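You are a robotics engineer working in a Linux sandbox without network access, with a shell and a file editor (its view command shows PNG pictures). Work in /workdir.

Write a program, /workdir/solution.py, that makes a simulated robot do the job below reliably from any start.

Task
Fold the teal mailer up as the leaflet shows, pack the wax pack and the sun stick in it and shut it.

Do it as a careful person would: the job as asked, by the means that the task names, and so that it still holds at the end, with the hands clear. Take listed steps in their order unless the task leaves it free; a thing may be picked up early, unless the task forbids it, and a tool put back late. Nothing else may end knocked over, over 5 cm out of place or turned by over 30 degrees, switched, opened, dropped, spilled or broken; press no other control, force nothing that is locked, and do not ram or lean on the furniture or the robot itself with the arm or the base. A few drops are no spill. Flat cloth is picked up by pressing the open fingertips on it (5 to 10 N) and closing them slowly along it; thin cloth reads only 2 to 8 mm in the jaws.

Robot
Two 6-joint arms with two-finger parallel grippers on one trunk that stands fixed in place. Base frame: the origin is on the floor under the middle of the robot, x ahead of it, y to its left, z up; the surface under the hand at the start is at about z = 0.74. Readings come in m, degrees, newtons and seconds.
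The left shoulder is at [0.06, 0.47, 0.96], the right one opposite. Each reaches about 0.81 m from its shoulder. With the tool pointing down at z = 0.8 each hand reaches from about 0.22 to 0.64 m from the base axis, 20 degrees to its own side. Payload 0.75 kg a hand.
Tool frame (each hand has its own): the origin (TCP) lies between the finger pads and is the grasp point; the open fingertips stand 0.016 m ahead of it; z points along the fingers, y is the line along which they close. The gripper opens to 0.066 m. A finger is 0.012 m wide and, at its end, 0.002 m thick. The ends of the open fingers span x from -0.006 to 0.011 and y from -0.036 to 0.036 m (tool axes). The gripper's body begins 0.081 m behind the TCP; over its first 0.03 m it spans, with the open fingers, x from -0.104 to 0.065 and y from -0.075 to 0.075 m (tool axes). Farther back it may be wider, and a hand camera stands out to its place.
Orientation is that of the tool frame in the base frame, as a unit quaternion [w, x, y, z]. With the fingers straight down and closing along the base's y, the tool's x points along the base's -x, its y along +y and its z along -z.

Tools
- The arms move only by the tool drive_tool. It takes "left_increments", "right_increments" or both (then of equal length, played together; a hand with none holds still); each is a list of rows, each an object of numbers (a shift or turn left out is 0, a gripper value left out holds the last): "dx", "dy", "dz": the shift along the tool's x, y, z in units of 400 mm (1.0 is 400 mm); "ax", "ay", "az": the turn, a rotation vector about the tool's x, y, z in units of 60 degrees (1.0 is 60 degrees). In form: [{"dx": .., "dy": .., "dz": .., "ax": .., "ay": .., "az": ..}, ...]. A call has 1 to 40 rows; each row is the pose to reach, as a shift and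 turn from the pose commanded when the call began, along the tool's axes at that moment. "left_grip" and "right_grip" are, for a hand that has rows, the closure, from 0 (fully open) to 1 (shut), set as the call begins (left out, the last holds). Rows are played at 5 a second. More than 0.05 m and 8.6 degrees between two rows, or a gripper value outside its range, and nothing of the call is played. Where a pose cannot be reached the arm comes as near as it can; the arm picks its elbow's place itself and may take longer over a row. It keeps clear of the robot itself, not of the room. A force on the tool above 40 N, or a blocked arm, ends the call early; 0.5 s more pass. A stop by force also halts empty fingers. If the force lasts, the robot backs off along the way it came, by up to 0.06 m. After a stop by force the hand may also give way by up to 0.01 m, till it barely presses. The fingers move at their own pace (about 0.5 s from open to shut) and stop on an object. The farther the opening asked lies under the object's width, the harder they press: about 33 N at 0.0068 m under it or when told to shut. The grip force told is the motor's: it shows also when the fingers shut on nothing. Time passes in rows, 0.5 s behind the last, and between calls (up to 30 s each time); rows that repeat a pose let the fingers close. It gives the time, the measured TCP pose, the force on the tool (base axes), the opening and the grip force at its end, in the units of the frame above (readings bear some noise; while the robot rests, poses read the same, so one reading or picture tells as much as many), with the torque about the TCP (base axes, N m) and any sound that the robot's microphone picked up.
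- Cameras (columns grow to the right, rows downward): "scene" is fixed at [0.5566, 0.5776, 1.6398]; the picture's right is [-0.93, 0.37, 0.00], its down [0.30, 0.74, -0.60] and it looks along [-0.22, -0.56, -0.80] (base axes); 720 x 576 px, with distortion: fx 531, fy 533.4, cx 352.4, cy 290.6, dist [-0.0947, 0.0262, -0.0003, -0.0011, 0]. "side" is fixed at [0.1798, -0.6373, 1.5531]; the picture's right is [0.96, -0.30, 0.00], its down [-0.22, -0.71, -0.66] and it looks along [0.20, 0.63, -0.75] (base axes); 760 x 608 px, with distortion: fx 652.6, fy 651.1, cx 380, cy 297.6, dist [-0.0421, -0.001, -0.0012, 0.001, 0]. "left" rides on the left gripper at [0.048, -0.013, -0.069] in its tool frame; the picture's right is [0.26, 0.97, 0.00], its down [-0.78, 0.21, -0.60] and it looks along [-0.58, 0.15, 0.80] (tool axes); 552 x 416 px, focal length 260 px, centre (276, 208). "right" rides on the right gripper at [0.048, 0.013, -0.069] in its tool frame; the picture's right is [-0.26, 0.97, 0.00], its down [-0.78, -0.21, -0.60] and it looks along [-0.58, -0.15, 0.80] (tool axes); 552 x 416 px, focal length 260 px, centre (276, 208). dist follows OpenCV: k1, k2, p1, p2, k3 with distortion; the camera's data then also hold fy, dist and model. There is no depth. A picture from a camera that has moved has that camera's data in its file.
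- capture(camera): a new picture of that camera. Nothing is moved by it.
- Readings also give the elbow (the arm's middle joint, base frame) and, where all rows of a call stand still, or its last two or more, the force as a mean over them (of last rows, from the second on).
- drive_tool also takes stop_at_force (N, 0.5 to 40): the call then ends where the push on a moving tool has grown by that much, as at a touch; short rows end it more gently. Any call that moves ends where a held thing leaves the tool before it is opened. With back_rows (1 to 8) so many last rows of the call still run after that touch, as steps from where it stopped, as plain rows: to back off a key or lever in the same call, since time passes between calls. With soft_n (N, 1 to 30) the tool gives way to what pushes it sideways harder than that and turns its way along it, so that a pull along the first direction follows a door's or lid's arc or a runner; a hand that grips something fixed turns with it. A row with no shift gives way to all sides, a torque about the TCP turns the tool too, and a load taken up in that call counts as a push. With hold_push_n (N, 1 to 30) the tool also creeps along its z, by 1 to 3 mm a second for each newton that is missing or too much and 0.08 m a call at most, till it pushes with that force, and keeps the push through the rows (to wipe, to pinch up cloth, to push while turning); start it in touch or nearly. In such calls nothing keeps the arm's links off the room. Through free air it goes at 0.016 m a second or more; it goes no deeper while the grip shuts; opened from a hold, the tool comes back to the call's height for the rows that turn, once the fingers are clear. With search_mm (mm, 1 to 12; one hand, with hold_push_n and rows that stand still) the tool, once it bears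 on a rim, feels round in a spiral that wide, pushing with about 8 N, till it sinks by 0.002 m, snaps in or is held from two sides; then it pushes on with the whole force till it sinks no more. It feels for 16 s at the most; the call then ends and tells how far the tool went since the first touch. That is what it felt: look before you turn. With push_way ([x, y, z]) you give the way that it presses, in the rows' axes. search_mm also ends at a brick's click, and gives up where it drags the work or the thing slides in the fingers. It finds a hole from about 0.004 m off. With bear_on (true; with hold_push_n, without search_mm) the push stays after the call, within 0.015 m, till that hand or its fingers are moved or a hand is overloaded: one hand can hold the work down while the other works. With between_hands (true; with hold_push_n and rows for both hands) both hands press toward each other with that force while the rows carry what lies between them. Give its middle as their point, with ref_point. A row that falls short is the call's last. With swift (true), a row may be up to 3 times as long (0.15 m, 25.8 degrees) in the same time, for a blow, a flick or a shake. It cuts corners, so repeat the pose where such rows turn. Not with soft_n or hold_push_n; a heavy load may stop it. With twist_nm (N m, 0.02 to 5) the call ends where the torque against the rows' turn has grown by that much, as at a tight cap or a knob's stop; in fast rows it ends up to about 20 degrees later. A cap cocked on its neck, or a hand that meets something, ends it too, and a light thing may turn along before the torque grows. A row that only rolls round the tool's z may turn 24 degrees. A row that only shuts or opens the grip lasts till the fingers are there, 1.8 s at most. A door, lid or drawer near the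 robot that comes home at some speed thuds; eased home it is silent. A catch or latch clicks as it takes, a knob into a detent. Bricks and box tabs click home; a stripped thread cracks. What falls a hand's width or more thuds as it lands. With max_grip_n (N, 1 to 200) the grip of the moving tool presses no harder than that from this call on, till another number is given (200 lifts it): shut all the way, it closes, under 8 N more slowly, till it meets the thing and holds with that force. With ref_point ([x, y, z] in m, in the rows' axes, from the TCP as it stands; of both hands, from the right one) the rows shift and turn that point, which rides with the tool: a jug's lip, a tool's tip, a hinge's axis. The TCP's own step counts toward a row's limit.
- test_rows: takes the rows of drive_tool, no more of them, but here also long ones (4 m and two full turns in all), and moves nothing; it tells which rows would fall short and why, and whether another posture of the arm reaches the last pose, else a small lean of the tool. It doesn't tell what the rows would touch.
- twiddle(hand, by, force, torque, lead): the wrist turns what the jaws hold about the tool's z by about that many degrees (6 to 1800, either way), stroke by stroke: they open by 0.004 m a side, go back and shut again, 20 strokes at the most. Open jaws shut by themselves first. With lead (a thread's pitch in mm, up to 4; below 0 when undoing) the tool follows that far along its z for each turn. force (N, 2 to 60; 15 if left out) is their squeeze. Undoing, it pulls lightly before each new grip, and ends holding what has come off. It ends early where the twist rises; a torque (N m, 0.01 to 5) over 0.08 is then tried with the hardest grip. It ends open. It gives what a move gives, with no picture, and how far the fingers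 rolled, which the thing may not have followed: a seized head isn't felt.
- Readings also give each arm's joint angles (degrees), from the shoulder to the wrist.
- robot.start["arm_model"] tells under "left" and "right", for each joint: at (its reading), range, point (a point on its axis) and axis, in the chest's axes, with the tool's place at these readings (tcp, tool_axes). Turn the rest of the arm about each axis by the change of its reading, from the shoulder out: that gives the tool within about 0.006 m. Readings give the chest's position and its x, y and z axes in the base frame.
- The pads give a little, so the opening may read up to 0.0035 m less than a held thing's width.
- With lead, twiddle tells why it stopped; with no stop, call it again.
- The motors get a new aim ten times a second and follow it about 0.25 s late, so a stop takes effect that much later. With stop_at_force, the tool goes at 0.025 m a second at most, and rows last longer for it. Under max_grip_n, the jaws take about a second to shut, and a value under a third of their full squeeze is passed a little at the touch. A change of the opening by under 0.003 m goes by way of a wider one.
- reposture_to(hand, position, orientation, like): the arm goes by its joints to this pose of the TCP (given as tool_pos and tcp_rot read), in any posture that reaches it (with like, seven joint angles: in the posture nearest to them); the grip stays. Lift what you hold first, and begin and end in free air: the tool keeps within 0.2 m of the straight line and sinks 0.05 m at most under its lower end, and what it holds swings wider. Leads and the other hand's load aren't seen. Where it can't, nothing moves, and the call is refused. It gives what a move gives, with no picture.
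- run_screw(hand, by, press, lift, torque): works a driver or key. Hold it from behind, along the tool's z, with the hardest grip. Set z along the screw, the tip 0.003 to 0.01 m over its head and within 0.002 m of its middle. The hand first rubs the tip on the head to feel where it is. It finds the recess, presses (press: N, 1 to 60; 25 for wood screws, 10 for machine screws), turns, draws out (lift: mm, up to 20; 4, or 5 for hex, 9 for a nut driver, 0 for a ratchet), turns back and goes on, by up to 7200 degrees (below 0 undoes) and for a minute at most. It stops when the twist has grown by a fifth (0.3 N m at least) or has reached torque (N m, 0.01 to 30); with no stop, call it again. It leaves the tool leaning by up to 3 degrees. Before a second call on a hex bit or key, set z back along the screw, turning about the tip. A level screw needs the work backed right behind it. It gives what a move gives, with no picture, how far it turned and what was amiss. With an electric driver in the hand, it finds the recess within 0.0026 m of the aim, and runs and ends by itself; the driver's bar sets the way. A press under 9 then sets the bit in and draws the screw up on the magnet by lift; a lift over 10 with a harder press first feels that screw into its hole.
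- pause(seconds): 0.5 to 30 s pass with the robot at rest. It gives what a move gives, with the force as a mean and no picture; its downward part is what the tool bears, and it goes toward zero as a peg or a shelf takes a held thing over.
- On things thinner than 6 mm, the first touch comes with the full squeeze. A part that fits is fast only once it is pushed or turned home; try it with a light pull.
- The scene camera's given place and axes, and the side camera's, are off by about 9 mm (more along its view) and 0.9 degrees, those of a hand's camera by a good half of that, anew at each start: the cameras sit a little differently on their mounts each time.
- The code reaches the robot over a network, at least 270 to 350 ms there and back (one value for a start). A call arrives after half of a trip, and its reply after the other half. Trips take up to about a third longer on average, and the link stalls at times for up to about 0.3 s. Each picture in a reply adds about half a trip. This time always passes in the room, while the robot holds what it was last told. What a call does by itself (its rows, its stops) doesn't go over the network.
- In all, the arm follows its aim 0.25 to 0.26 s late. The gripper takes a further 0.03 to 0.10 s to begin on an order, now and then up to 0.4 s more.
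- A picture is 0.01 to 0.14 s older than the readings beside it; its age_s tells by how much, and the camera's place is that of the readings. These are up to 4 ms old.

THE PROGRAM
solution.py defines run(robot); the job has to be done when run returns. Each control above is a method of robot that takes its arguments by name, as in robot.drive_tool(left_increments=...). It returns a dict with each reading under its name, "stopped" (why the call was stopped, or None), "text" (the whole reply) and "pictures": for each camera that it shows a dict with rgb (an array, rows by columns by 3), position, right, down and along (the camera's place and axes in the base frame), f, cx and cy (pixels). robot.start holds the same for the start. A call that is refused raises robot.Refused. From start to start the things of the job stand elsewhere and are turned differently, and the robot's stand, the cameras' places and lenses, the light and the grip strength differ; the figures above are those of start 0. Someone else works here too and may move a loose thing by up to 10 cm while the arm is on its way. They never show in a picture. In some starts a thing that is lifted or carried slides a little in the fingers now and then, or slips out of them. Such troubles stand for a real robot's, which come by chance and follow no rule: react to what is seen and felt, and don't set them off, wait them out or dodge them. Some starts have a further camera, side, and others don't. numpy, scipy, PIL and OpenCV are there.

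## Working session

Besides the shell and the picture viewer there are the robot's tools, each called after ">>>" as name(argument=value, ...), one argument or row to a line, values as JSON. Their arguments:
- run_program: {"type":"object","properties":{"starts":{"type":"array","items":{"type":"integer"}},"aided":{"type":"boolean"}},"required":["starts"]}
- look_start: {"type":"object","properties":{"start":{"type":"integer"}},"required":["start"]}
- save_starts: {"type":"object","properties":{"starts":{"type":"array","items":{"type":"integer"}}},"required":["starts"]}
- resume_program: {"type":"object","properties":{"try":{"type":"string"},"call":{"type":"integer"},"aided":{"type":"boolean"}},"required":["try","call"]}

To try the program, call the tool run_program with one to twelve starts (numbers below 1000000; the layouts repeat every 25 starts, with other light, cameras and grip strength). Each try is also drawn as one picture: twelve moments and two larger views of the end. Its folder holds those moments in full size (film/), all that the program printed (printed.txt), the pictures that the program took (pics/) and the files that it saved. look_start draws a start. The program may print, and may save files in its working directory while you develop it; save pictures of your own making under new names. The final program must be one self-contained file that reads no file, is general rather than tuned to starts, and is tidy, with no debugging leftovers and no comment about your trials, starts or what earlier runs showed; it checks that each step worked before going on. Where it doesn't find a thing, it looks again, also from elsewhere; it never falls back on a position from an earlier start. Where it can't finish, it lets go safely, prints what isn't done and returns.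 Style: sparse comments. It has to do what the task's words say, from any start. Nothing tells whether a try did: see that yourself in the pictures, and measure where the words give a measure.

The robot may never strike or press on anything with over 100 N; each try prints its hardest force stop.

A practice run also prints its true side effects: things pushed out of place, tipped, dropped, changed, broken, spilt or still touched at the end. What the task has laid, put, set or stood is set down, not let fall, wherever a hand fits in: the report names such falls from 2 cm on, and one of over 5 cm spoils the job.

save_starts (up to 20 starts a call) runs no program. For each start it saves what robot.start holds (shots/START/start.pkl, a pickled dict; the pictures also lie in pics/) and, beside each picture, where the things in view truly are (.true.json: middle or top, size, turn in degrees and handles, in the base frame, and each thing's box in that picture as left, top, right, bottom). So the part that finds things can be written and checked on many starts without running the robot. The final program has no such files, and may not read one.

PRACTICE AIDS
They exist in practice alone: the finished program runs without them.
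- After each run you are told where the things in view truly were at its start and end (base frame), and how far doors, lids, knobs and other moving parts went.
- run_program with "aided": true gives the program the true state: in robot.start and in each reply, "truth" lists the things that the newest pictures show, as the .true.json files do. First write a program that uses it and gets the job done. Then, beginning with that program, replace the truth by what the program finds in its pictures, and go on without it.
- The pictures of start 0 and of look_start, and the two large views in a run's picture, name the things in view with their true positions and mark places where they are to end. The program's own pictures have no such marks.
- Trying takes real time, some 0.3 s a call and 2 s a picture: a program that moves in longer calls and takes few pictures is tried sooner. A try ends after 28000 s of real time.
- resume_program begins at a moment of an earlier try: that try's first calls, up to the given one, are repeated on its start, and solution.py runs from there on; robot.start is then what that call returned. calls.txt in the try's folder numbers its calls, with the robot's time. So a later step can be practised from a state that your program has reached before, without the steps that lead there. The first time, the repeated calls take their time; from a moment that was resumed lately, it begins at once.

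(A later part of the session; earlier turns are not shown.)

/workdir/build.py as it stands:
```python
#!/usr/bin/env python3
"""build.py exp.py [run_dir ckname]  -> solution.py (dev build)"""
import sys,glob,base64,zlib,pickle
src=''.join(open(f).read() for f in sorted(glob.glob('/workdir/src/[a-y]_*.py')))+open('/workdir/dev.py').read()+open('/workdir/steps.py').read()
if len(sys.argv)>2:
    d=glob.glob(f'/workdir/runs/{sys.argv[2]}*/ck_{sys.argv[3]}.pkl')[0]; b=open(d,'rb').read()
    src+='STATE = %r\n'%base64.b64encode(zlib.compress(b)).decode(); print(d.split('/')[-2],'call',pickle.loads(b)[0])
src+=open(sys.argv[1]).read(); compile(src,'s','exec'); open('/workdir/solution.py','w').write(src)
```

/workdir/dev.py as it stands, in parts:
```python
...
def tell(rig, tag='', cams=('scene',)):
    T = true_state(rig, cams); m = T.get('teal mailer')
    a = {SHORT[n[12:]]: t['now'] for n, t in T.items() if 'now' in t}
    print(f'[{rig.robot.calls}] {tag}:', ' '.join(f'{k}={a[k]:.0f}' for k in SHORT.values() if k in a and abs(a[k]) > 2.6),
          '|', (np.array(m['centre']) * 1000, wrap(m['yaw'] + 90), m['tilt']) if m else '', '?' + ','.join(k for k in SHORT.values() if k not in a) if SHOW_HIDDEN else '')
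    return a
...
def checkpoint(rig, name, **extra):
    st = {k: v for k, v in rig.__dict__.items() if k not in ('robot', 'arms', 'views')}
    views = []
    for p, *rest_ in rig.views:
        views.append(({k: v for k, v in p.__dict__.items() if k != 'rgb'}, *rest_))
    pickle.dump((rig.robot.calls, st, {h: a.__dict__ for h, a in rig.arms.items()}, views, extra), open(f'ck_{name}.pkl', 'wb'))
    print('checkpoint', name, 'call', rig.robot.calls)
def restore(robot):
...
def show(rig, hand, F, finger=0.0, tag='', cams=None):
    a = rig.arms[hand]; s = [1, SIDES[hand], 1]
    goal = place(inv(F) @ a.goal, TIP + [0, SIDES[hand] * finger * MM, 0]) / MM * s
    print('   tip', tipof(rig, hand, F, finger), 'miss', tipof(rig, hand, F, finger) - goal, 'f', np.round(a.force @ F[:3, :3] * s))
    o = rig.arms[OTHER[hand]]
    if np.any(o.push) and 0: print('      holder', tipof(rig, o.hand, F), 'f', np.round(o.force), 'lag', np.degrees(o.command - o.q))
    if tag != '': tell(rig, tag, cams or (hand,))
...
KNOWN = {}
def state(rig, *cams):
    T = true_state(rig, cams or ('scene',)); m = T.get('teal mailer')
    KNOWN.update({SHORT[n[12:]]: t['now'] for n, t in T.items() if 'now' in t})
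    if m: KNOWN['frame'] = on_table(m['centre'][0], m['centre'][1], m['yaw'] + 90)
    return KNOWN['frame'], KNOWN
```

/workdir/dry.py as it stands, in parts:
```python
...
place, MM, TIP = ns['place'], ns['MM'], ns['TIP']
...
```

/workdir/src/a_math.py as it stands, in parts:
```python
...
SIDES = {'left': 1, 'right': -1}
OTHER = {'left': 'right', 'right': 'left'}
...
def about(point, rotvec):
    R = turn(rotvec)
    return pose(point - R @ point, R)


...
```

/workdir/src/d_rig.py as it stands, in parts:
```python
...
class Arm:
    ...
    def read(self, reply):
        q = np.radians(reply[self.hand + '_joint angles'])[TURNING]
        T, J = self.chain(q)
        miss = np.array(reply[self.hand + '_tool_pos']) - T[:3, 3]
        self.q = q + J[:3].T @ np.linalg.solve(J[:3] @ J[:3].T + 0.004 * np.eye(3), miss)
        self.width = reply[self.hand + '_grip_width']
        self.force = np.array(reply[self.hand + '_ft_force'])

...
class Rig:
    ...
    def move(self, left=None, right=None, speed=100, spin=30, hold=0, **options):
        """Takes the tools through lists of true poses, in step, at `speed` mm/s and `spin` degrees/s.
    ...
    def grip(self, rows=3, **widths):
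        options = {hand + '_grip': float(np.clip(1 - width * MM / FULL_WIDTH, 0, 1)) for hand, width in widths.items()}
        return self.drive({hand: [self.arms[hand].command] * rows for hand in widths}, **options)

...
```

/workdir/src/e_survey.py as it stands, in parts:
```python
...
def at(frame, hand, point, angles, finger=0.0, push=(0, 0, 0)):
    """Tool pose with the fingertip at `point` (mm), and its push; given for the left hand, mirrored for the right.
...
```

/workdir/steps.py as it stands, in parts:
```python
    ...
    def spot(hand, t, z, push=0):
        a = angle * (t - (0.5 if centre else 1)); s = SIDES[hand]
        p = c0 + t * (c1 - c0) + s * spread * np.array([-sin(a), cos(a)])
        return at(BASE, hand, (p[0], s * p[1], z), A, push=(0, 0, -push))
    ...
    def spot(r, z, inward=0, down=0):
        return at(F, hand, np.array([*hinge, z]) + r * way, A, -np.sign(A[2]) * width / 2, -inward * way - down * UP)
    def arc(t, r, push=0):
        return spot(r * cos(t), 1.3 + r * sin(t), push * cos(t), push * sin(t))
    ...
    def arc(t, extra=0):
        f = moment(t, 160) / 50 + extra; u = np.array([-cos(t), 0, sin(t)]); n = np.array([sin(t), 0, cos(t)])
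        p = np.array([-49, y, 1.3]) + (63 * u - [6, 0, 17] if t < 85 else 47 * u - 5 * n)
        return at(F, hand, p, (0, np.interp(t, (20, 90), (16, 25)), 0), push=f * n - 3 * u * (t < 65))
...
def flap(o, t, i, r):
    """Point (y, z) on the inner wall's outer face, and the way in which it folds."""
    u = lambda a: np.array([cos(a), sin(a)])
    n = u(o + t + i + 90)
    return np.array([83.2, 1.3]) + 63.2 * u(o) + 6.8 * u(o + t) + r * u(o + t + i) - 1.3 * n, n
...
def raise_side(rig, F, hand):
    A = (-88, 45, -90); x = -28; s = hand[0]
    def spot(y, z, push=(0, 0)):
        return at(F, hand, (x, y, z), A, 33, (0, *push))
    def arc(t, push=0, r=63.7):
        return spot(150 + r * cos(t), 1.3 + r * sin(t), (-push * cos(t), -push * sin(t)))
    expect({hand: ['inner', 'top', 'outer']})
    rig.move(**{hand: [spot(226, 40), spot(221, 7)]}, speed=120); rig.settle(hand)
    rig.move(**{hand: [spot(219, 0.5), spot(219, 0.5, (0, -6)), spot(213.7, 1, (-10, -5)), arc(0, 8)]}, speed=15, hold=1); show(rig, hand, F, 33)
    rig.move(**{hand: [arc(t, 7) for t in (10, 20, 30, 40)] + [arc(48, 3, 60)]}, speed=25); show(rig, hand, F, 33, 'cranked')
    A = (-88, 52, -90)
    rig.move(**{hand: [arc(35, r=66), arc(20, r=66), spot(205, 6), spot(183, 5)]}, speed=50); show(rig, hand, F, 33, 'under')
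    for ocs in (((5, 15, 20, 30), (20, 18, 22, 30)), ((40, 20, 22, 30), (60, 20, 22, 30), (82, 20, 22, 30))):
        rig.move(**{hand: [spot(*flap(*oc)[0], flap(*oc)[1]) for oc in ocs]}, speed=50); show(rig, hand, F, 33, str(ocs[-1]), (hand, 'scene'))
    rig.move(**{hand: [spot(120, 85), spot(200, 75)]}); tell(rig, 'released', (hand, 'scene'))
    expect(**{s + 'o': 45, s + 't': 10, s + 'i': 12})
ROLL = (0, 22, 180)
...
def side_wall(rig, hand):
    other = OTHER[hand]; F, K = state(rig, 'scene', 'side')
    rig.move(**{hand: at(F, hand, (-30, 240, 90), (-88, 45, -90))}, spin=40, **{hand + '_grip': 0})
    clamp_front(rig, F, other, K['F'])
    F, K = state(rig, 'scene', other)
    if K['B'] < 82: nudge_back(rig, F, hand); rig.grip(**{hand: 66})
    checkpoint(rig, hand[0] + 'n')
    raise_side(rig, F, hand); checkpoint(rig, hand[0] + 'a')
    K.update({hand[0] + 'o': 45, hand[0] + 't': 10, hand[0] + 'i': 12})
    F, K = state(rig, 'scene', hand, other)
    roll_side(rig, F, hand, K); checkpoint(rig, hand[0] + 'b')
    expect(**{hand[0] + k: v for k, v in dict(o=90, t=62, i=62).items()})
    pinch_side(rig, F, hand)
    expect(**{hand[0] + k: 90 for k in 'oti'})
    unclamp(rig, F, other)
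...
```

```bash
cd /workdir; head -22 runs/036_start6/printed.txt; ./mm.py 036 12 4 400 right 6
```

```text
   tip [-66.4  23.8  49.1] miss [ 2.3 -2.2  0.1] f [-3.  4.  3.]
[275] clamped: F=90 B=65 Lid=6 lfe=87 lbe=92 lw=11 rfe=84 rbe=93 | (array([393.,  -1., 741.]), -4.0, 0) 
0.0025
   tip [-67.5  23.7  49. ] miss [ 1.2 -2.4  0. ] f [ 0. -3. 10.]
[277] pressed: F=88 B=65 Lid=6 lfe=87 lbe=92 lw=11 rfe=84 rbe=93 | (array([393.,  -1., 742.]), -4.0, 0) 
   tip [53.8 69.2 44.4] miss [-1.2 -0.8 -3.6] f [11. -6. -6.]
[282] nudge: F=88 B=88 Lid=6 lfe=87 lbe=92 lw=11 rfe=84 rbe=93 | (array([393.,  -1., 742.]), -4.0, 0) 
[285] nudged: F=88 B=83 Lid=6 lfe=87 lbe=92 lw=11 rfe=84 rbe=93 | (array([393.,  -1., 742.]), -4.0, 0) 
checkpoint rn call 286
   tip [-28.9 211.7   2.5] miss [-0.9 -2.   1.2] f [-1.  9. -5.]
   tip [-28.8 193.   46.1] miss [-0.8  2.9  0.2] f [-2.  9.  2.]
[292] cranked: F=89 B=83 Lid=6 lfe=87 lbe=92 rfe=84 rbe=93 rt=23 ri=22 | (array([393.,   1., 741.]), -4.0, 0) 
   tip [-27.8 181.1   5.8] miss [ 0.2 -1.9  0.8] f [-4.  5.  4.]
[294] under: F=89 B=83 Lid=6 lfe=87 lbe=92 lw=11 rfe=84 rbe=93 | (array([393.,   1., 742.]), -3.0, 0) 
   tip [-29.7 160.2  54.8] miss [-1.7 -3.8  2.3] f [-0.  2. -5.]
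[297] (20, 18, 22, 30): F=89 B=83 Lid=6 lfe=87 lbe=92 rfe=84 rbe=93 rt=5 ri=5 | (array([393.,   1., 741.]), -3.0, 0) 
   tip [-31.1  75.1  94.5] miss [-3.1  0.2 -1.7] f [-5.  7.  1.]
[300] (82, 20, 22, 30): F=89 B=83 Lid=6 lfe=87 lbe=92 lw=11 rfe=84 rbe=93 | (array([393.,   1., 742.]), -3.0, 0) 
[303] released: F=89 B=83 Lid=6 lfe=87 lbe=92 lw=11 rfe=84 rt=5 ri=5 | (array([393.,   1., 742.]), -3.0, 0) 
checkpoint ra call 303
   tip [ -2.4 202.8  62.9] miss [-0.4 -0.4  0. ] f [-3.  5.  2.]
[309] before: F=89 B=83 Lid=6 lfe=87 lbe=92 lw=11 rfe=84 rt=5 ri=5 | (array([393.,   1., 742.]), -3.0, 0) 
```

View /workdir/tmp/m.png

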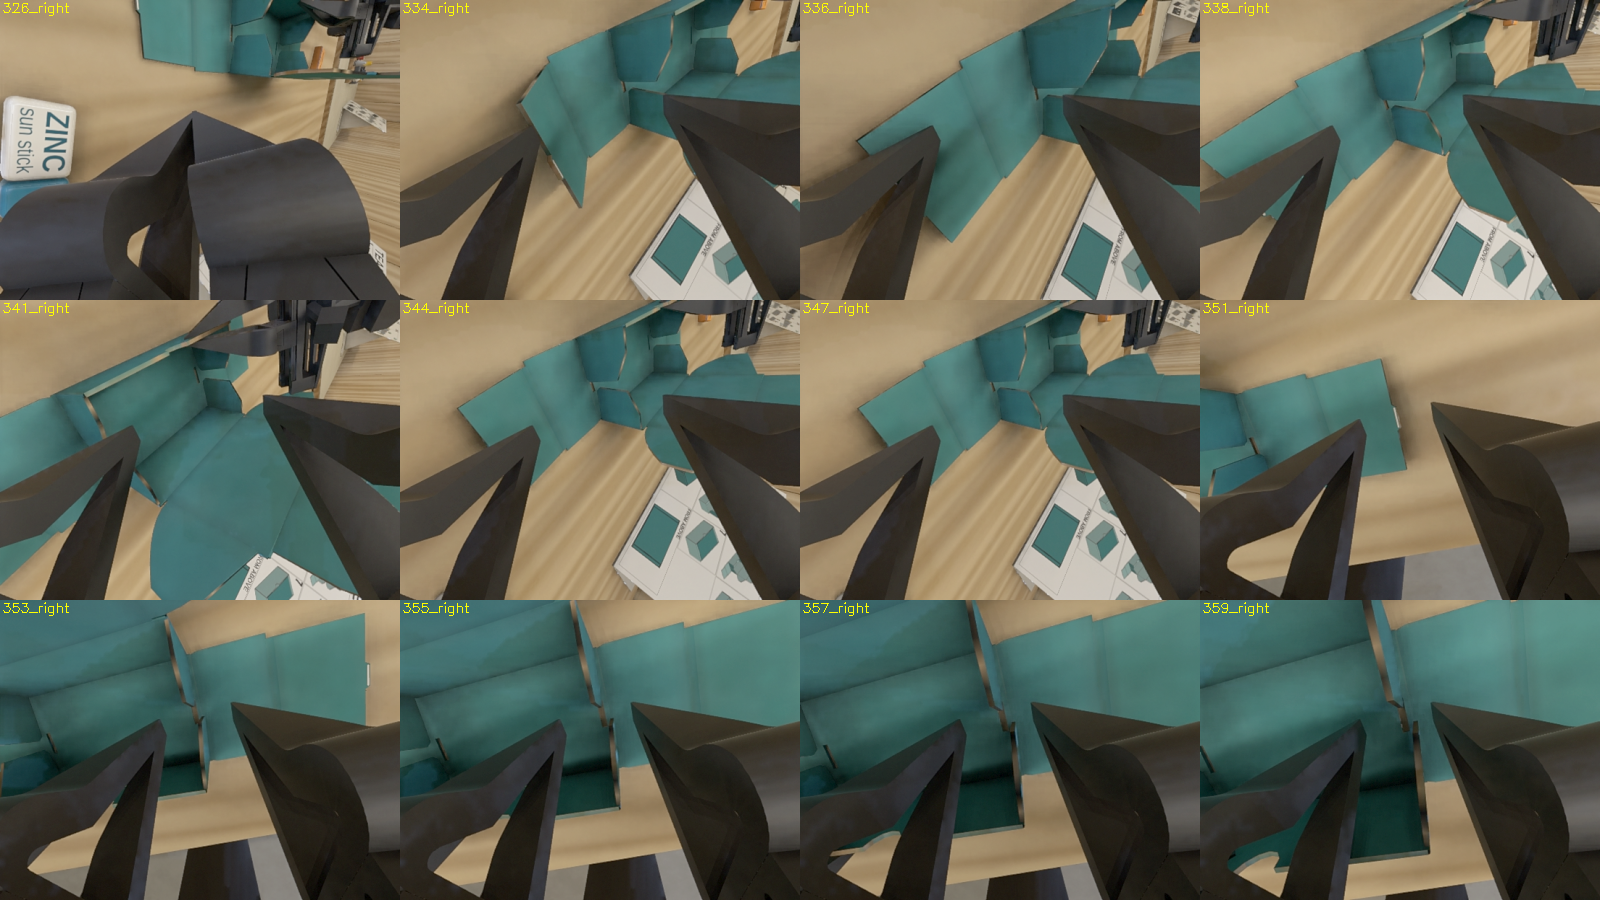

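```bash
cd /workdir; python3 - <<'E'
s=open('steps.py').read()
old=s[s.index("    rig.move(**{hand: [arc(35, r=66), arc(20, r=66), spot(205, 6), spot(183, 5)]}"):s.index("    rig.move(**{hand: [spot(120, 85), spot(200, 75)]})")]
new="""    rig.move(**{hand: [arc(35, r=68), arc(15, r=72), spot(224, 4), spot(219, 2.5), spot(198, 2.5)]}, speed=50); show(rig, hand, F, 33, 'under')
    for ocs in (((3, 10, 12, 44), (20, 12, 12, 44)), ((40, 14, 14, 44), (60, 16, 16, 44), (85, 18, 18, 44))):
        rig.move(**{hand: [spot(*flap(*oc)[0], flap(*oc)[1]) for oc in ocs]}, speed=50); show(rig, hand, F, 33, str(ocs[-1]), (hand, 'scene'))
"""
s=s.replace(old,new).replace("rig.move(**{hand: [spot(120, 85), spot(200, 75)]})","rig.move(**{hand: [spot(115, 105), spot(165, 95), spot(215, 80)]})")
s=s.replace("""    checkpoint(rig, hand[0] + 'n')
""","""    checkpoint(rig, hand[0] + 'n')
    side_wall2(rig, hand, F, K)
def side_wall2(rig, hand, F, K):
    other = OTHER[hand]
""")
open('steps.py','w').write(s)
E
cat > x15.py <<'E'
def run(robot):
    rig, _ = restore(robot)
    KNOWN.update(F=69, B=62, ro=0, rt=0, ri=0, lo=0, lt=0, li=0)
    side_wall2(rig, 'right', *state(rig))
    checkpoint(rig, 's1')
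E
./build.py x15.py 036 rn
```

```text
036_start6 call 286
```

>>> resume_program(
  try="runs/036_start6",
  call=286,
  aided=true,
)

```text
start 6: the program ran to its end; ended at 545 s after 51 calls; force stops 0; side effects: none; picture: runs/037_start6/film.png
truly, at the start (base frame, m): teal mailer middle [0.37, 0.003, 0.741], turned -113.0 degrees; wax pack middle [0.418, 0.376, 0.75], turned -17.0 degrees; teal mailer inside top [0.373, 0.001, 0.743], turned -113.0 degrees; sun stick middle [0.482, -0.311, 0.749], turned -20.0 degrees; teal mailer right outer wall middle [0.325, -0.103, 0.741], turned to -0.0 degrees (shut 90.0, open 0.0); teal mailer right wall top middle [0.312, -0.135, 0.741], turned to -0.0 degrees (shut 90.0, open 0.0); teal mailer right back ear middle [0.403, -0.121, 0.741], turned to 0.0 degrees (shut 90.0, open 0.0); teal mailer right inner wall middle [0.298, -0.167, 0.741], turned to -0.0 degrees (shut 90.0, open 0.0); teal mailer right front ear middle [0.258, -0.06, 0.741], turned to -0.0 degrees (shut 90.0, open 0.0); teal mailer back wall middle [0.444, -0.029, 0.741], turned to -0.0 degrees (shut 90.0, open 0.0); teal mailer right lid wing middle [0.479, -0.147, 0.741], turned to 0.0 degrees (shut 90.0, open 0.0); teal mailer front wall middle [0.296, 0.034, 0.741], turned to 0.0 degrees (shut 90.0, open 0.0); teal mailer left front ear middle [0.336, 0.127, 0.741], turned to -0.0 degrees (shut 90.0, open 0.0); teal mailer lid middle [0.517, -0.059, 0.741], turned to -0.0 degrees (shut 90.0, open 0.0); teal mailer left outer wall middle [0.414, 0.109, 0.741], turned to -0.0 degrees (shut 90.0, open 0.0); teal mailer left wall top middle [0.428, 0.141, 0.741], turned to -0.0 degrees (shut 90.0, open 0.0)
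truly, at the end (base frame, m): teal mailer middle [0.399, -0.013, 0.741], turned -94.0 degrees; wax pack middle [0.418, 0.376, 0.75], turned -17.0 degrees; teal mailer inside top [0.403, -0.013, 0.743], turned -94.0 degrees; sun stick middle [0.482, -0.311, 0.749], turned -20.0 degrees; teal mailer right inner wall middle [0.392, -0.11, 0.814], turned to 41.2 degrees (shut 90.0, open 0.0); teal mailer right wall top middle [0.391, -0.136, 0.793], turned to 54.2 degrees (shut 90.0, open 0.0); teal mailer right front ear middle [0.359, -0.092, 0.775], turned to 84.5 degrees (shut 90.0, open 0.0); teal mailer right outer wall middle [0.392, -0.116, 0.766], turned to 50.1 degrees (shut 90.0, open 0.0); teal mailer right lid wing middle [0.458, -0.112, 0.85], turned to 1.3 degrees (shut 90.0, open 0.0); teal mailer right back ear middle [0.427, -0.096, 0.775], turned to 88.5 degrees (shut 90.0, open 0.0); teal mailer left front ear middle [0.37, 0.07, 0.775], turned to 86.8 degrees (shut 90.0, open 0.0); teal mailer left lid wing middle [0.467, 0.077, 0.85], turned to 11.3 degrees (shut 90.0, open 0.0); teal mailer left inner wall middle [0.411, 0.17, 0.743], turned to 0.9 degrees (shut 90.0, open 0.0); teal mailer left wall top middle [0.409, 0.136, 0.742], turned to 0.9 degrees (shut 90.0, open 0.0); teal mailer left outer wall middle [0.407, 0.102, 0.742], turned to 0.5 degrees (shut 90.0, open 0.0); teal mailer front wall middle [0.343, -0.009, 0.772], turned to 78.0 degrees (shut 90.0, open 0.0)
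truly, parts that move: teal mailer right outer wall turns from 90 (shut) to 0 (open) degrees: -0 at the start, -0 to 90.5 on the way, 50.1 at the end; teal mailer right wall top turns from 90 (shut) to 0 (open) degrees: -0 at the start, -0 to 94.2 on the way, 54.2 at the end; teal mailer right back ear turns from 90 (shut) to 0 (open) degrees: 0 at the start, 0 to 93.3 on the way, 88.5 at the end; teal mailer right inner wall turns from 90 (shut) to 0 (open) degrees: -0 at the start, -0 to 73.6 on the way, 41.2 at the end; teal mailer right front ear turns from 90 (shut) to 0 (open) degrees: -0 at the start, -0 to 90.5 on the way, 84.5 at the end; teal mailer back wall turns from 90 (shut) to 0 (open) degrees: -0 at the start, -0 to 87.8 on the way, 78.5 at the end; teal mailer right lid wing turns from 90 (shut) to 0 (open) degrees: 0 at the start, -1.2 to 1.6 on the way, 1.3 at the end; teal mailer front wall turns from 90 (shut) to 0 (open) degrees: 0 at the start, 0 to 89.7 on the way, 78 at the end
-1.9  0.8] f [-2.  2. -6.]
[300] (20, 12, 12, 44): F=89 B=83 Lid=6 lfe=87 lbe=92 rfe=84 rbe=93 ro=19 rt=14 ri=14 | (array([393.,   1., 742.]), -4.0, 0) 
   tip [-28.9  65.4 108.6] miss [-0.9 -0.2 -0.6] f [-3.  5.  2.]
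[303] (85, 18, 18, 44): F=89 B=83 Lid=6 lfe=87 lbe=92 rfe=89 ro=88 rt=14 ri=14 | (array([393.,   1., 742.]), -4.0, 0) 
[306] released: F=89 B=83 Lid=6 lfe=87 lbe=92 lw=11 rfe=84 rt=9 ri=9 | (array([393.,   1., 742.]), -4.0, 0) 
checkpoint ra call 306
   tip [ -2.5 196.6  64.6] miss [-0.5 -0.2  0.4] f [-3.  6.  2.]
[312] before: F=89 B=83 Lid=6 lfe=87 lbe=92 lw=11 rfe=84 ro=43 rt=9 ri=9 | (array([393.,   1., 741.]), -4.0, 0) 
   tip [-3.8 74.6 80.8] miss [-1.8  4.9 -4.5] f [-5. 15.  2.]
[314] (90, 25, 15, 18): F=89 B=83 Lid=6 lfe=87 lbe=92 rfe=90 rbe=93 ro=90 rt=24 ri=17 | (array([393.,   1., 741.]), -4.0, 0) 
   tip [ 0.  60.6 67.3] miss [ 2.   2.  -0.3] f [-4. 10.  4.]
[316] (90, 75, 15, 18): F=89 B=83 Lid=6 lfe=87 lbe=92 rfe=90 rbe=93 ro=90 rt=78 ri=18 | (array([393.,   1., 741.]), -4.0, 0) 
   tip [ 2.  56.3 55.6] miss [4.  0.8 2.8] f [-3.  6.  6.]
[318] (90, 88, 35, 24): F=88 B=83 Lid=6 lfe=87 lbe=92 rfe=90 rbe=93 ro=90 rt=91 ri=29 | (array([393.,   1., 741.]), -4.0, 0) 
   tip [-2.6 52.1 35. ] miss [-0.6 -2.9  1. ] f [-0.  0.  5.]
[320] down: F=88 B=84 Lid=6 lfe=87 lbe=92 rfe=89 rbe=90 ro=90 rt=92 ri=52 | (array([393.,   1., 741.]), -4.0, 0) 
checkpoint rb call 320
stopped: stopped in row 3 (right hand): the held thing left the tool; the commanded pose is now the measured one
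   tip [-2.  73.1 32.4] miss [-3.  -4.9  0.4] f [  2. -11.  -3.]
[323] w24: F=89 B=84 Lid=6 lfe=87 lbe=92 rfe=89 rbe=90 ro=89 rt=94 ri=63 | (array([393.,   1., 742.]), -4.0, 0) 
   tip [-0.9 74.9 32.2] miss [-1.9 -3.1  0.2] f [ 2. -8.  0.]
[325] shut: F=89 B=84 Lid=6 lfe=87 lbe=92 rfe=89 rbe=89 ro=89 rt=93 ri=70 | (array([393.,   1., 742.]), -4.0, 0) 
0.0194
   tip [-1.1 74.6 30. ] miss [-2.1 -5.4  6. ] f [-1. -3. 21.]
[327] dragged: F=88 B=84 Lid=6 lfe=87 lbe=92 rfe=89 rbe=89 ro=89 rt=92 ri=71 | (array([393.,   1., 742.]), -4.0, 0) 
0.0196
   tip [-0.9 74.7 29.6] miss [-1.9 -5.3  5.6] f [-1. -4. 21.]
[329] hard: F=88 B=84 Lid=6 lfe=87 lbe=92 rfe=89 rbe=89 ro=89 rt=90 ri=74 | (array([393.,   1., 741.]), -4.0, 0) 
0.019
[331] open: F=88 B=84 Lid=6 lfe=87 lbe=92 rfe=89 rbe=89 ro=89 rt=91 ri=72 | (array([391.,  -1., 741.]), -4.0, 0) 
[334] done: F=89 B=82 Lid=6 lfe=87 lbe=92 rfe=85 rbe=88 ro=51 rt=55 ri=42 | (array([389.,  -3., 743.]), -5.0, 1) 
checkpoint s1 call 337
```

```bash
cd /workdir; ls runs/037_start6/pics | tail -16 | tr '\n' ' '; ./mm.py 037 6 3 552 right 1
```

```text
364_right.json 364_right.png 368_right.json 368_right.png 370_right.json 370_right.png 372_right.json 372_right.png 374_right.json 374_right.png 376_right.json 376_right.png 378_right.json 378_right.png 379_scene.json 379_scene.png 
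```

View /workdir/tmp/m.png

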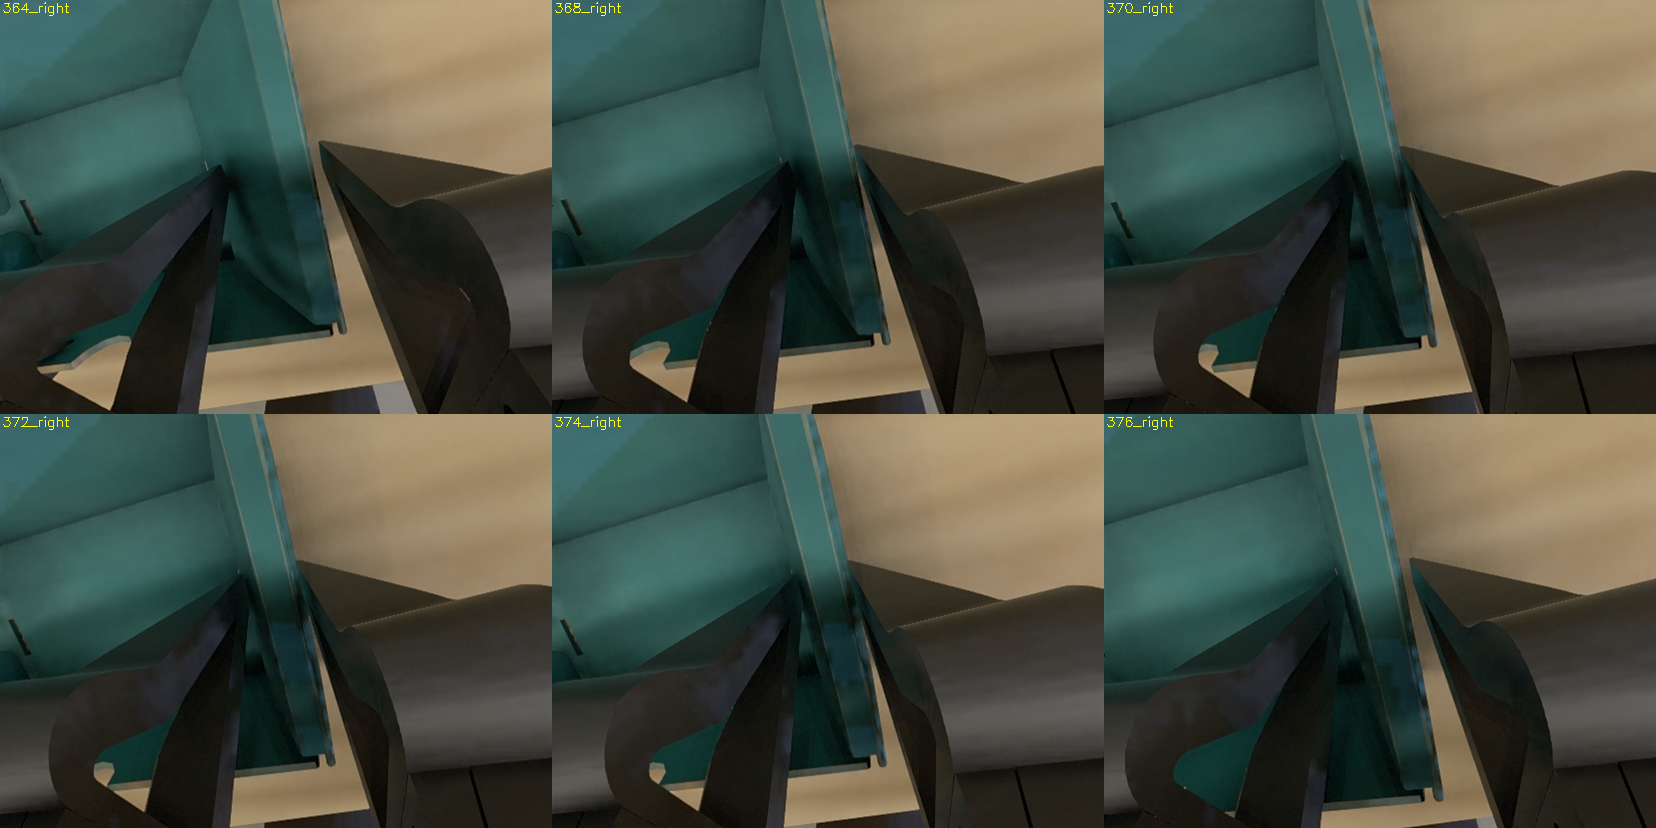

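```bash
cd /workdir; cat > x16.py <<'E'
def run(robot):
    rig, _ = restore(robot); hand = 'right'
    F, K = state(rig, 'scene', hand)
    A = (0, 19, 180); x = 5
    rig.move(**{hand: at(F, hand, (x, 54, 12), A, 16)}, speed=25, **{hand + '_grip': 1 - 32 / 66}); show(rig, hand, F, 16, 'deep', (hand,))
    rig.move(**{hand: at(F, hand, (x, 80, 13), A)}, speed=15, hold=3, max_grip_n=200, **{hand + '_grip': 1}); show(rig, hand, F, 0, 'shut'); print(rig.arms[hand].width)
    def rocked(phi, push=0):
        T, p = at(F, hand, (x, 80, 13), A, push=(0, 0, -push))
        return about(place(T, TIP), F[:3, 0] * np.radians(-SIDES[hand] * phi)) @ T, p
    if rig.arms[hand].width > 0.012:
        rig.move(**{hand: rocked(10)}, hold=2); show(rig, hand, F, 0, 'rock out'); print(rig.arms[hand].width)
    rig.move(**{hand: rocked(0, 10)}, hold=2); show(rig, hand, F, 0, 'down'); print(rig.arms[hand].width)
    rig.move(**{hand: rocked(-8, 10)}, hold=2); show(rig, hand, F, 0, 'rock in'); print(rig.arms[hand].width)
    rig.move(**{hand: rocked(0)})
    rig.grip(**{hand: 25}); tell(rig, 'open', (hand,))
    rig.move(**{hand: [at(F, hand, (x, 80, 85), ROLL), at(F, hand, (-30, 150, 110), ROLL)]}); tell(rig, 'done', (hand, 'scene'))
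    checkpoint(rig, 'rc')
E
./build.py x16.py 037 rb; ./dry.py 0.393 0.001 -4 B=83 Lid=6 F=89 lfe=87 lbe=90 rfe=90 rbe=90 | grep '!'
```

```text
037_start6 call 320
  !run:911 r:finger-front 6.1 2
  !run:912 r:finger-right front ear 0.6 2; r:finger-right back ear 0.8 2
  !run:918 r:finger-right front ear 0.3 3; r:finger-right back ear 1.4 0; r:finger-front 4.5 3
  !run:919 r:finger-right front ear 1.0 0; r:finger-right back ear 1.5 2; r:finger-front 1.8 3; hands 20.2 (('finger'), ('rail'))
  !run:920 r:finger-right front ear 0.8 0; r:finger-right back ear 1.0 0; r:finger-front 5.9 0
```

>>> resume_program(
  try="runs/037_start6",
  call=320,
  aided=true,
)

```text
start 6: the program ran to its end; ended at 540 s after 16 calls; force stops 0; side effects: guest mailer front is still touched; picture: runs/038_start6/film.png
truly, at the start (base frame, m): teal mailer middle [0.37, 0.003, 0.741], turned -113.0 degrees; wax pack middle [0.418, 0.376, 0.75], turned -17.0 degrees; teal mailer inside top [0.373, 0.001, 0.743], turned -113.0 degrees; sun stick middle [0.482, -0.311, 0.749], turned -20.0 degrees; teal mailer right outer wall middle [0.325, -0.103, 0.741], turned to -0.0 degrees (shut 90.0, open 0.0); teal mailer right wall top middle [0.312, -0.135, 0.741], turned to -0.0 degrees (shut 90.0, open 0.0); teal mailer right back ear middle [0.403, -0.121, 0.741], turned to 0.0 degrees (shut 90.0, open 0.0); teal mailer right inner wall middle [0.298, -0.167, 0.741], turned to -0.0 degrees (shut 90.0, open 0.0); teal mailer right front ear middle [0.258, -0.06, 0.741], turned to -0.0 degrees (shut 90.0, open 0.0); teal mailer back wall middle [0.444, -0.029, 0.741], turned to -0.0 degrees (shut 90.0, open 0.0); teal mailer right lid wing middle [0.479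, -0.147, 0.741], turned to 0.0 degrees (shut 90.0, open 0.0); teal mailer front wall middle [0.296, 0.034, 0.741], turned to 0.0 degrees (shut 90.0, open 0.0); teal mailer left front ear middle [0.336, 0.127, 0.741], turned to -0.0 degrees (shut 90.0, open 0.0); teal mailer lid middle [0.517, -0.059, 0.741], turned to -0.0 degrees (shut 90.0, open 0.0); teal mailer left outer wall middle [0.414, 0.109, 0.741], turned to -0.0 degrees (shut 90.0, open 0.0); teal mailer left wall top middle [0.428, 0.141, 0.741], turned to -0.0 degrees (shut 90.0, open 0.0)
truly, at the end (base frame, m): teal mailer middle [0.394, 0.002, 0.742], turned -93.0 degrees; wax pack middle [0.418, 0.376, 0.75], turned -17.0 degrees; teal mailer inside top [0.398, 0.002, 0.743], turned -93.0 degrees; sun stick middle [0.482, -0.311, 0.749], turned -20.0 degrees; teal mailer front wall middle [0.344, 0.005, 0.773], turned to 88.4 degrees (shut 90.0, open 0.0); teal mailer left front ear middle [0.37, 0.085, 0.772], turned to 86.8 degrees (shut 90.0, open 0.0); teal mailer left back ear middle [0.429, 0.08, 0.774], turned to 91.9 degrees (shut 90.0, open 0.0); teal mailer right wall top middle [0.389, -0.078, 0.805], turned to 79.2 degrees (shut 90.0, open 0.0); teal mailer left outer wall middle [0.4, 0.117, 0.742], turned to 0.7 degrees (shut 90.0, open 0.0); teal mailer right lid wing middle [0.444, -0.096, 0.851], turned to 1.4 degrees (shut 90.0, open 0.0); teal mailer back wall middle [0.446, -0.001, 0.773], turned to 83.6 degrees (shut 90.0, open 0.0); teal mailer right front ear middle [0.361, -0.076, 0.772], turned to 89.4 degrees (shut 90.0, open 0.0); teal mailer right outer wall middle [0.389, -0.081, 0.773], turned to 89.6 degrees (shut 90.0, open 0.0); teal mailer right inner wall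 middle [0.39, -0.074, 0.775], turned to 100.1 degrees (shut 90.0, open 0.0); teal mailer lid middle [0.45, -0.001, 0.852], turned to 6.1 degrees (shut 90.0, open 0.0); teal mailer left lid wing middle [0.451, 0.094, 0.851], turned to 11.3 degrees (shut 90.0, open 0.0)
truly, parts that move: teal mailer right outer wall turns from 90 (shut) to 0 (open) degrees: -0 at the start, -0 to 90.5 on the way, 89.6 at the end; teal mailer right wall top turns from 90 (shut) to 0 (open) degrees: -0 at the start, -0 to 93.6 on the way, 79.2 at the end; teal mailer right back ear turns from 90 (shut) to 0 (open) degrees: 0 at the start, 0 to 93.1 on the way, 89.4 at the end; teal mailer right inner wall turns from 90 (shut) to 0 (open) degrees: -0 at the start, -0 to 109.9 on the way, 100.1 at the end; teal mailer right front ear turns from 90 (shut) to 0 (open) degrees: -0 at the start, -0 to 90.5 on the way, 89.4 at the end; teal mailer back wall turns from 90 (shut) to 0 (open) degrees: -0 at the start, -0 to 84 on the way, 83.6 at the end; teal mailer right lid wing turns from 90 (shut) to 0 (open) degrees: 0 at the start, 0 to 1.5 on the way, 1.4 at the end; teal mailer front wall turns from 90 (shut) to 0 (open) degrees: 0 at the start, 0 to 89 on the way, 88.4 at the end
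   tip [ 3.3 52.5 13.8] miss [-1.7 -1.5  1.8] f [-5.  9.  5.]
[324] deep: F=88 B=84 Lid=6 lfe=87 lbe=92 rfe=89 rbe=90 ro=89 rt=94 ri=63 | (array([393.,   1., 741.]), -4.0, 0) 
   tip [ 5.5 78.8 14.4] miss [ 0.5 -1.2  1.4] f [ 2. -7.  1.]
[326] shut: F=88 B=84 Lid=6 lfe=87 lbe=92 rfe=90 rbe=90 ro=90 rt=70 ri=110 | (array([394.,   2., 741.]), -3.0, 0) 
0.0081
   tip [ 5.3 78.6 14.1] miss [ 0.3 -1.4  1.1] f [ 3. -6. 14.]
[328] down: F=88 B=84 Lid=6 lfe=87 lbe=92 rfe=90 rbe=90 ro=90 rt=70 ri=110 | (array([394.,   2., 741.]), -3.0, 0) 
0.0081
   SOUND heard: click ['heard']
   tip [ 5.6 79.1 13.5] miss [ 0.6 -0.9  0.5] f [-5. 11. 13.]
[330] rock in: F=88 B=84 Lid=6 lfe=87 lbe=92 rfe=90 rbe=90 ro=90 rt=80 ri=100 | (array([394.,   2., 741.]), -3.0, 0) 
0.0098
[333] open: F=88 B=84 Lid=6 lfe=87 lbe=92 rfe=89 rbe=89 ro=90 rt=79 ri=100 | (array([394.,   2., 741.]), -3.0, 0) 
[336] done: F=88 B=84 Lid=6 lfe=87 lbe=92 lw=11 rfe=89 ro=90 rt=79 ri=100 | (array([394.,   2., 741.]), -3.0, 0) 
checkpoint rc call 336
```

```bash
cd /workdir; python3 - <<'E'
import json,glob,numpy as np
for s in range(25):
    T={t['name']:t for f in glob.glob(f'shots/{s}/pics/*.true.json') for t in (lambda d:d if isinstance(d,list) else d.get('things',d))(json.load(open(f)))}
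    if s==6: print({k:v for k,v in T.items() if 'mailer' not in k})
    g=lambda n:(np.round(np.array(T[n]['centre'][:2])*1000).astype(int).tolist(),round(T[n]['yaw'])) if n in T else None
    m=g('teal mailer'); print(s,m[0],(m[1]+270)%360-180,'wax',g('wax pack'),'sun',g('sun stick'),[k for k in T if 'mailer' not in k and k not in('wax pack','sun stick')],len(glob.glob(f'shots/{s}/pics/*side.png')))
E
```

```text
0 [407, 59] -44 wax ([388, 375], 141) sun ([346, -319], -11) [] 1
1 [370, -109] 107 wax ([444, 335], -148) sun ([438, -315], 163) [] 1
2 [382, -53] 40 wax ([500, 311], 104) sun ([438, -300], 175) [] 1
3 [505, -101] -175 wax ([518, 278], 167) sun ([471, -398], 143) [] 1
4 [412, -113] 130 wax ([335, 235], -107) sun ([385, -329], 43) [] 1
5 [370, -68] 87 wax ([306, 371], 125) sun ([277, -331], 130) [] 1
{'wax pack': {'name': 'wax pack', 'centre': [0.418, 0.376, 0.75], 'size': [0.07, 0.048, 0.02], 'yaw': -17.0, 'tilt': 0, 'foot_top_z': [0.74, 0.76], 'box': [373, 149, 435, 200]}, 'sun stick': {'name': 'sun stick', 'centre': [0.482, -0.311, 0.749], 'size': [0.074, 0.034, 0.018], 'yaw': -20.0, 'tilt': 0, 'foot_top_z': [0.74, 0.758]}}
6 [370, 3] -23 wax ([418, 376], -17) sun ([482, -311], -20) [] 1
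7 [373, -65] 41 wax ([264, 235], 61) sun ([417, -315], -53) [] 1
8 [435, -75] 117 wax ([614, 245], -149) sun ([434, -280], 159) [] 1
9 [384, 20] 40 wax ([471, 310], 126) sun ([416, -298], 167) [] 1
10 [383, 54] -109 wax ([406, 370], 40) sun ([439, -327], -51) [] 1
11 [347, -4] -41 wax ([392, 255], 17) sun ([348, -324], -96) [] 1
12 [444, -90] 147 wax ([294, 273], 76) sun ([488, -320], -138) [] 1
13 [379, -22] 73 wax ([382, 299], 40) sun ([454, -309], 84) [] 1
14 [352, 82] -73 wax ([597, 216], 174) sun ([345, -287], -42) [] 1
15 [426, -102] 58 wax ([460, 296], 91) sun ([370, -319], -164) [] 1
16 [385, 22] 47 wax ([330, 305], 133) sun ([367, -305], 129) [] 1
17 [505, -22] -172 wax ([457, 368], 24) sun ([339, -350], -66) [] 1
18 [300, 4] -13 wax ([419, 232], -165) sun ([328, -272], -13) [] 1
19 [412, -60] -168 wax ([317, 288], 150) sun ([356, -314], -104) [] 1
20 [383, -73] -15 wax ([322, 274], -65) sun ([463, -280], -32) [] 1
21 [343, -77] -13 wax ([525, 271], 118) sun ([588, -312], 152) [] 1
22 [312, -22] -115 wax ([495, 284], -45) sun ([473, -298], 106) [] 1
23 [482, -38] -145 wax ([367, 355], -121) sun ([364, -292], -38) [] 1
24 [405, -140] 44 wax ([528, 328], 174) sun ([331, -313], 99) [] 1
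```

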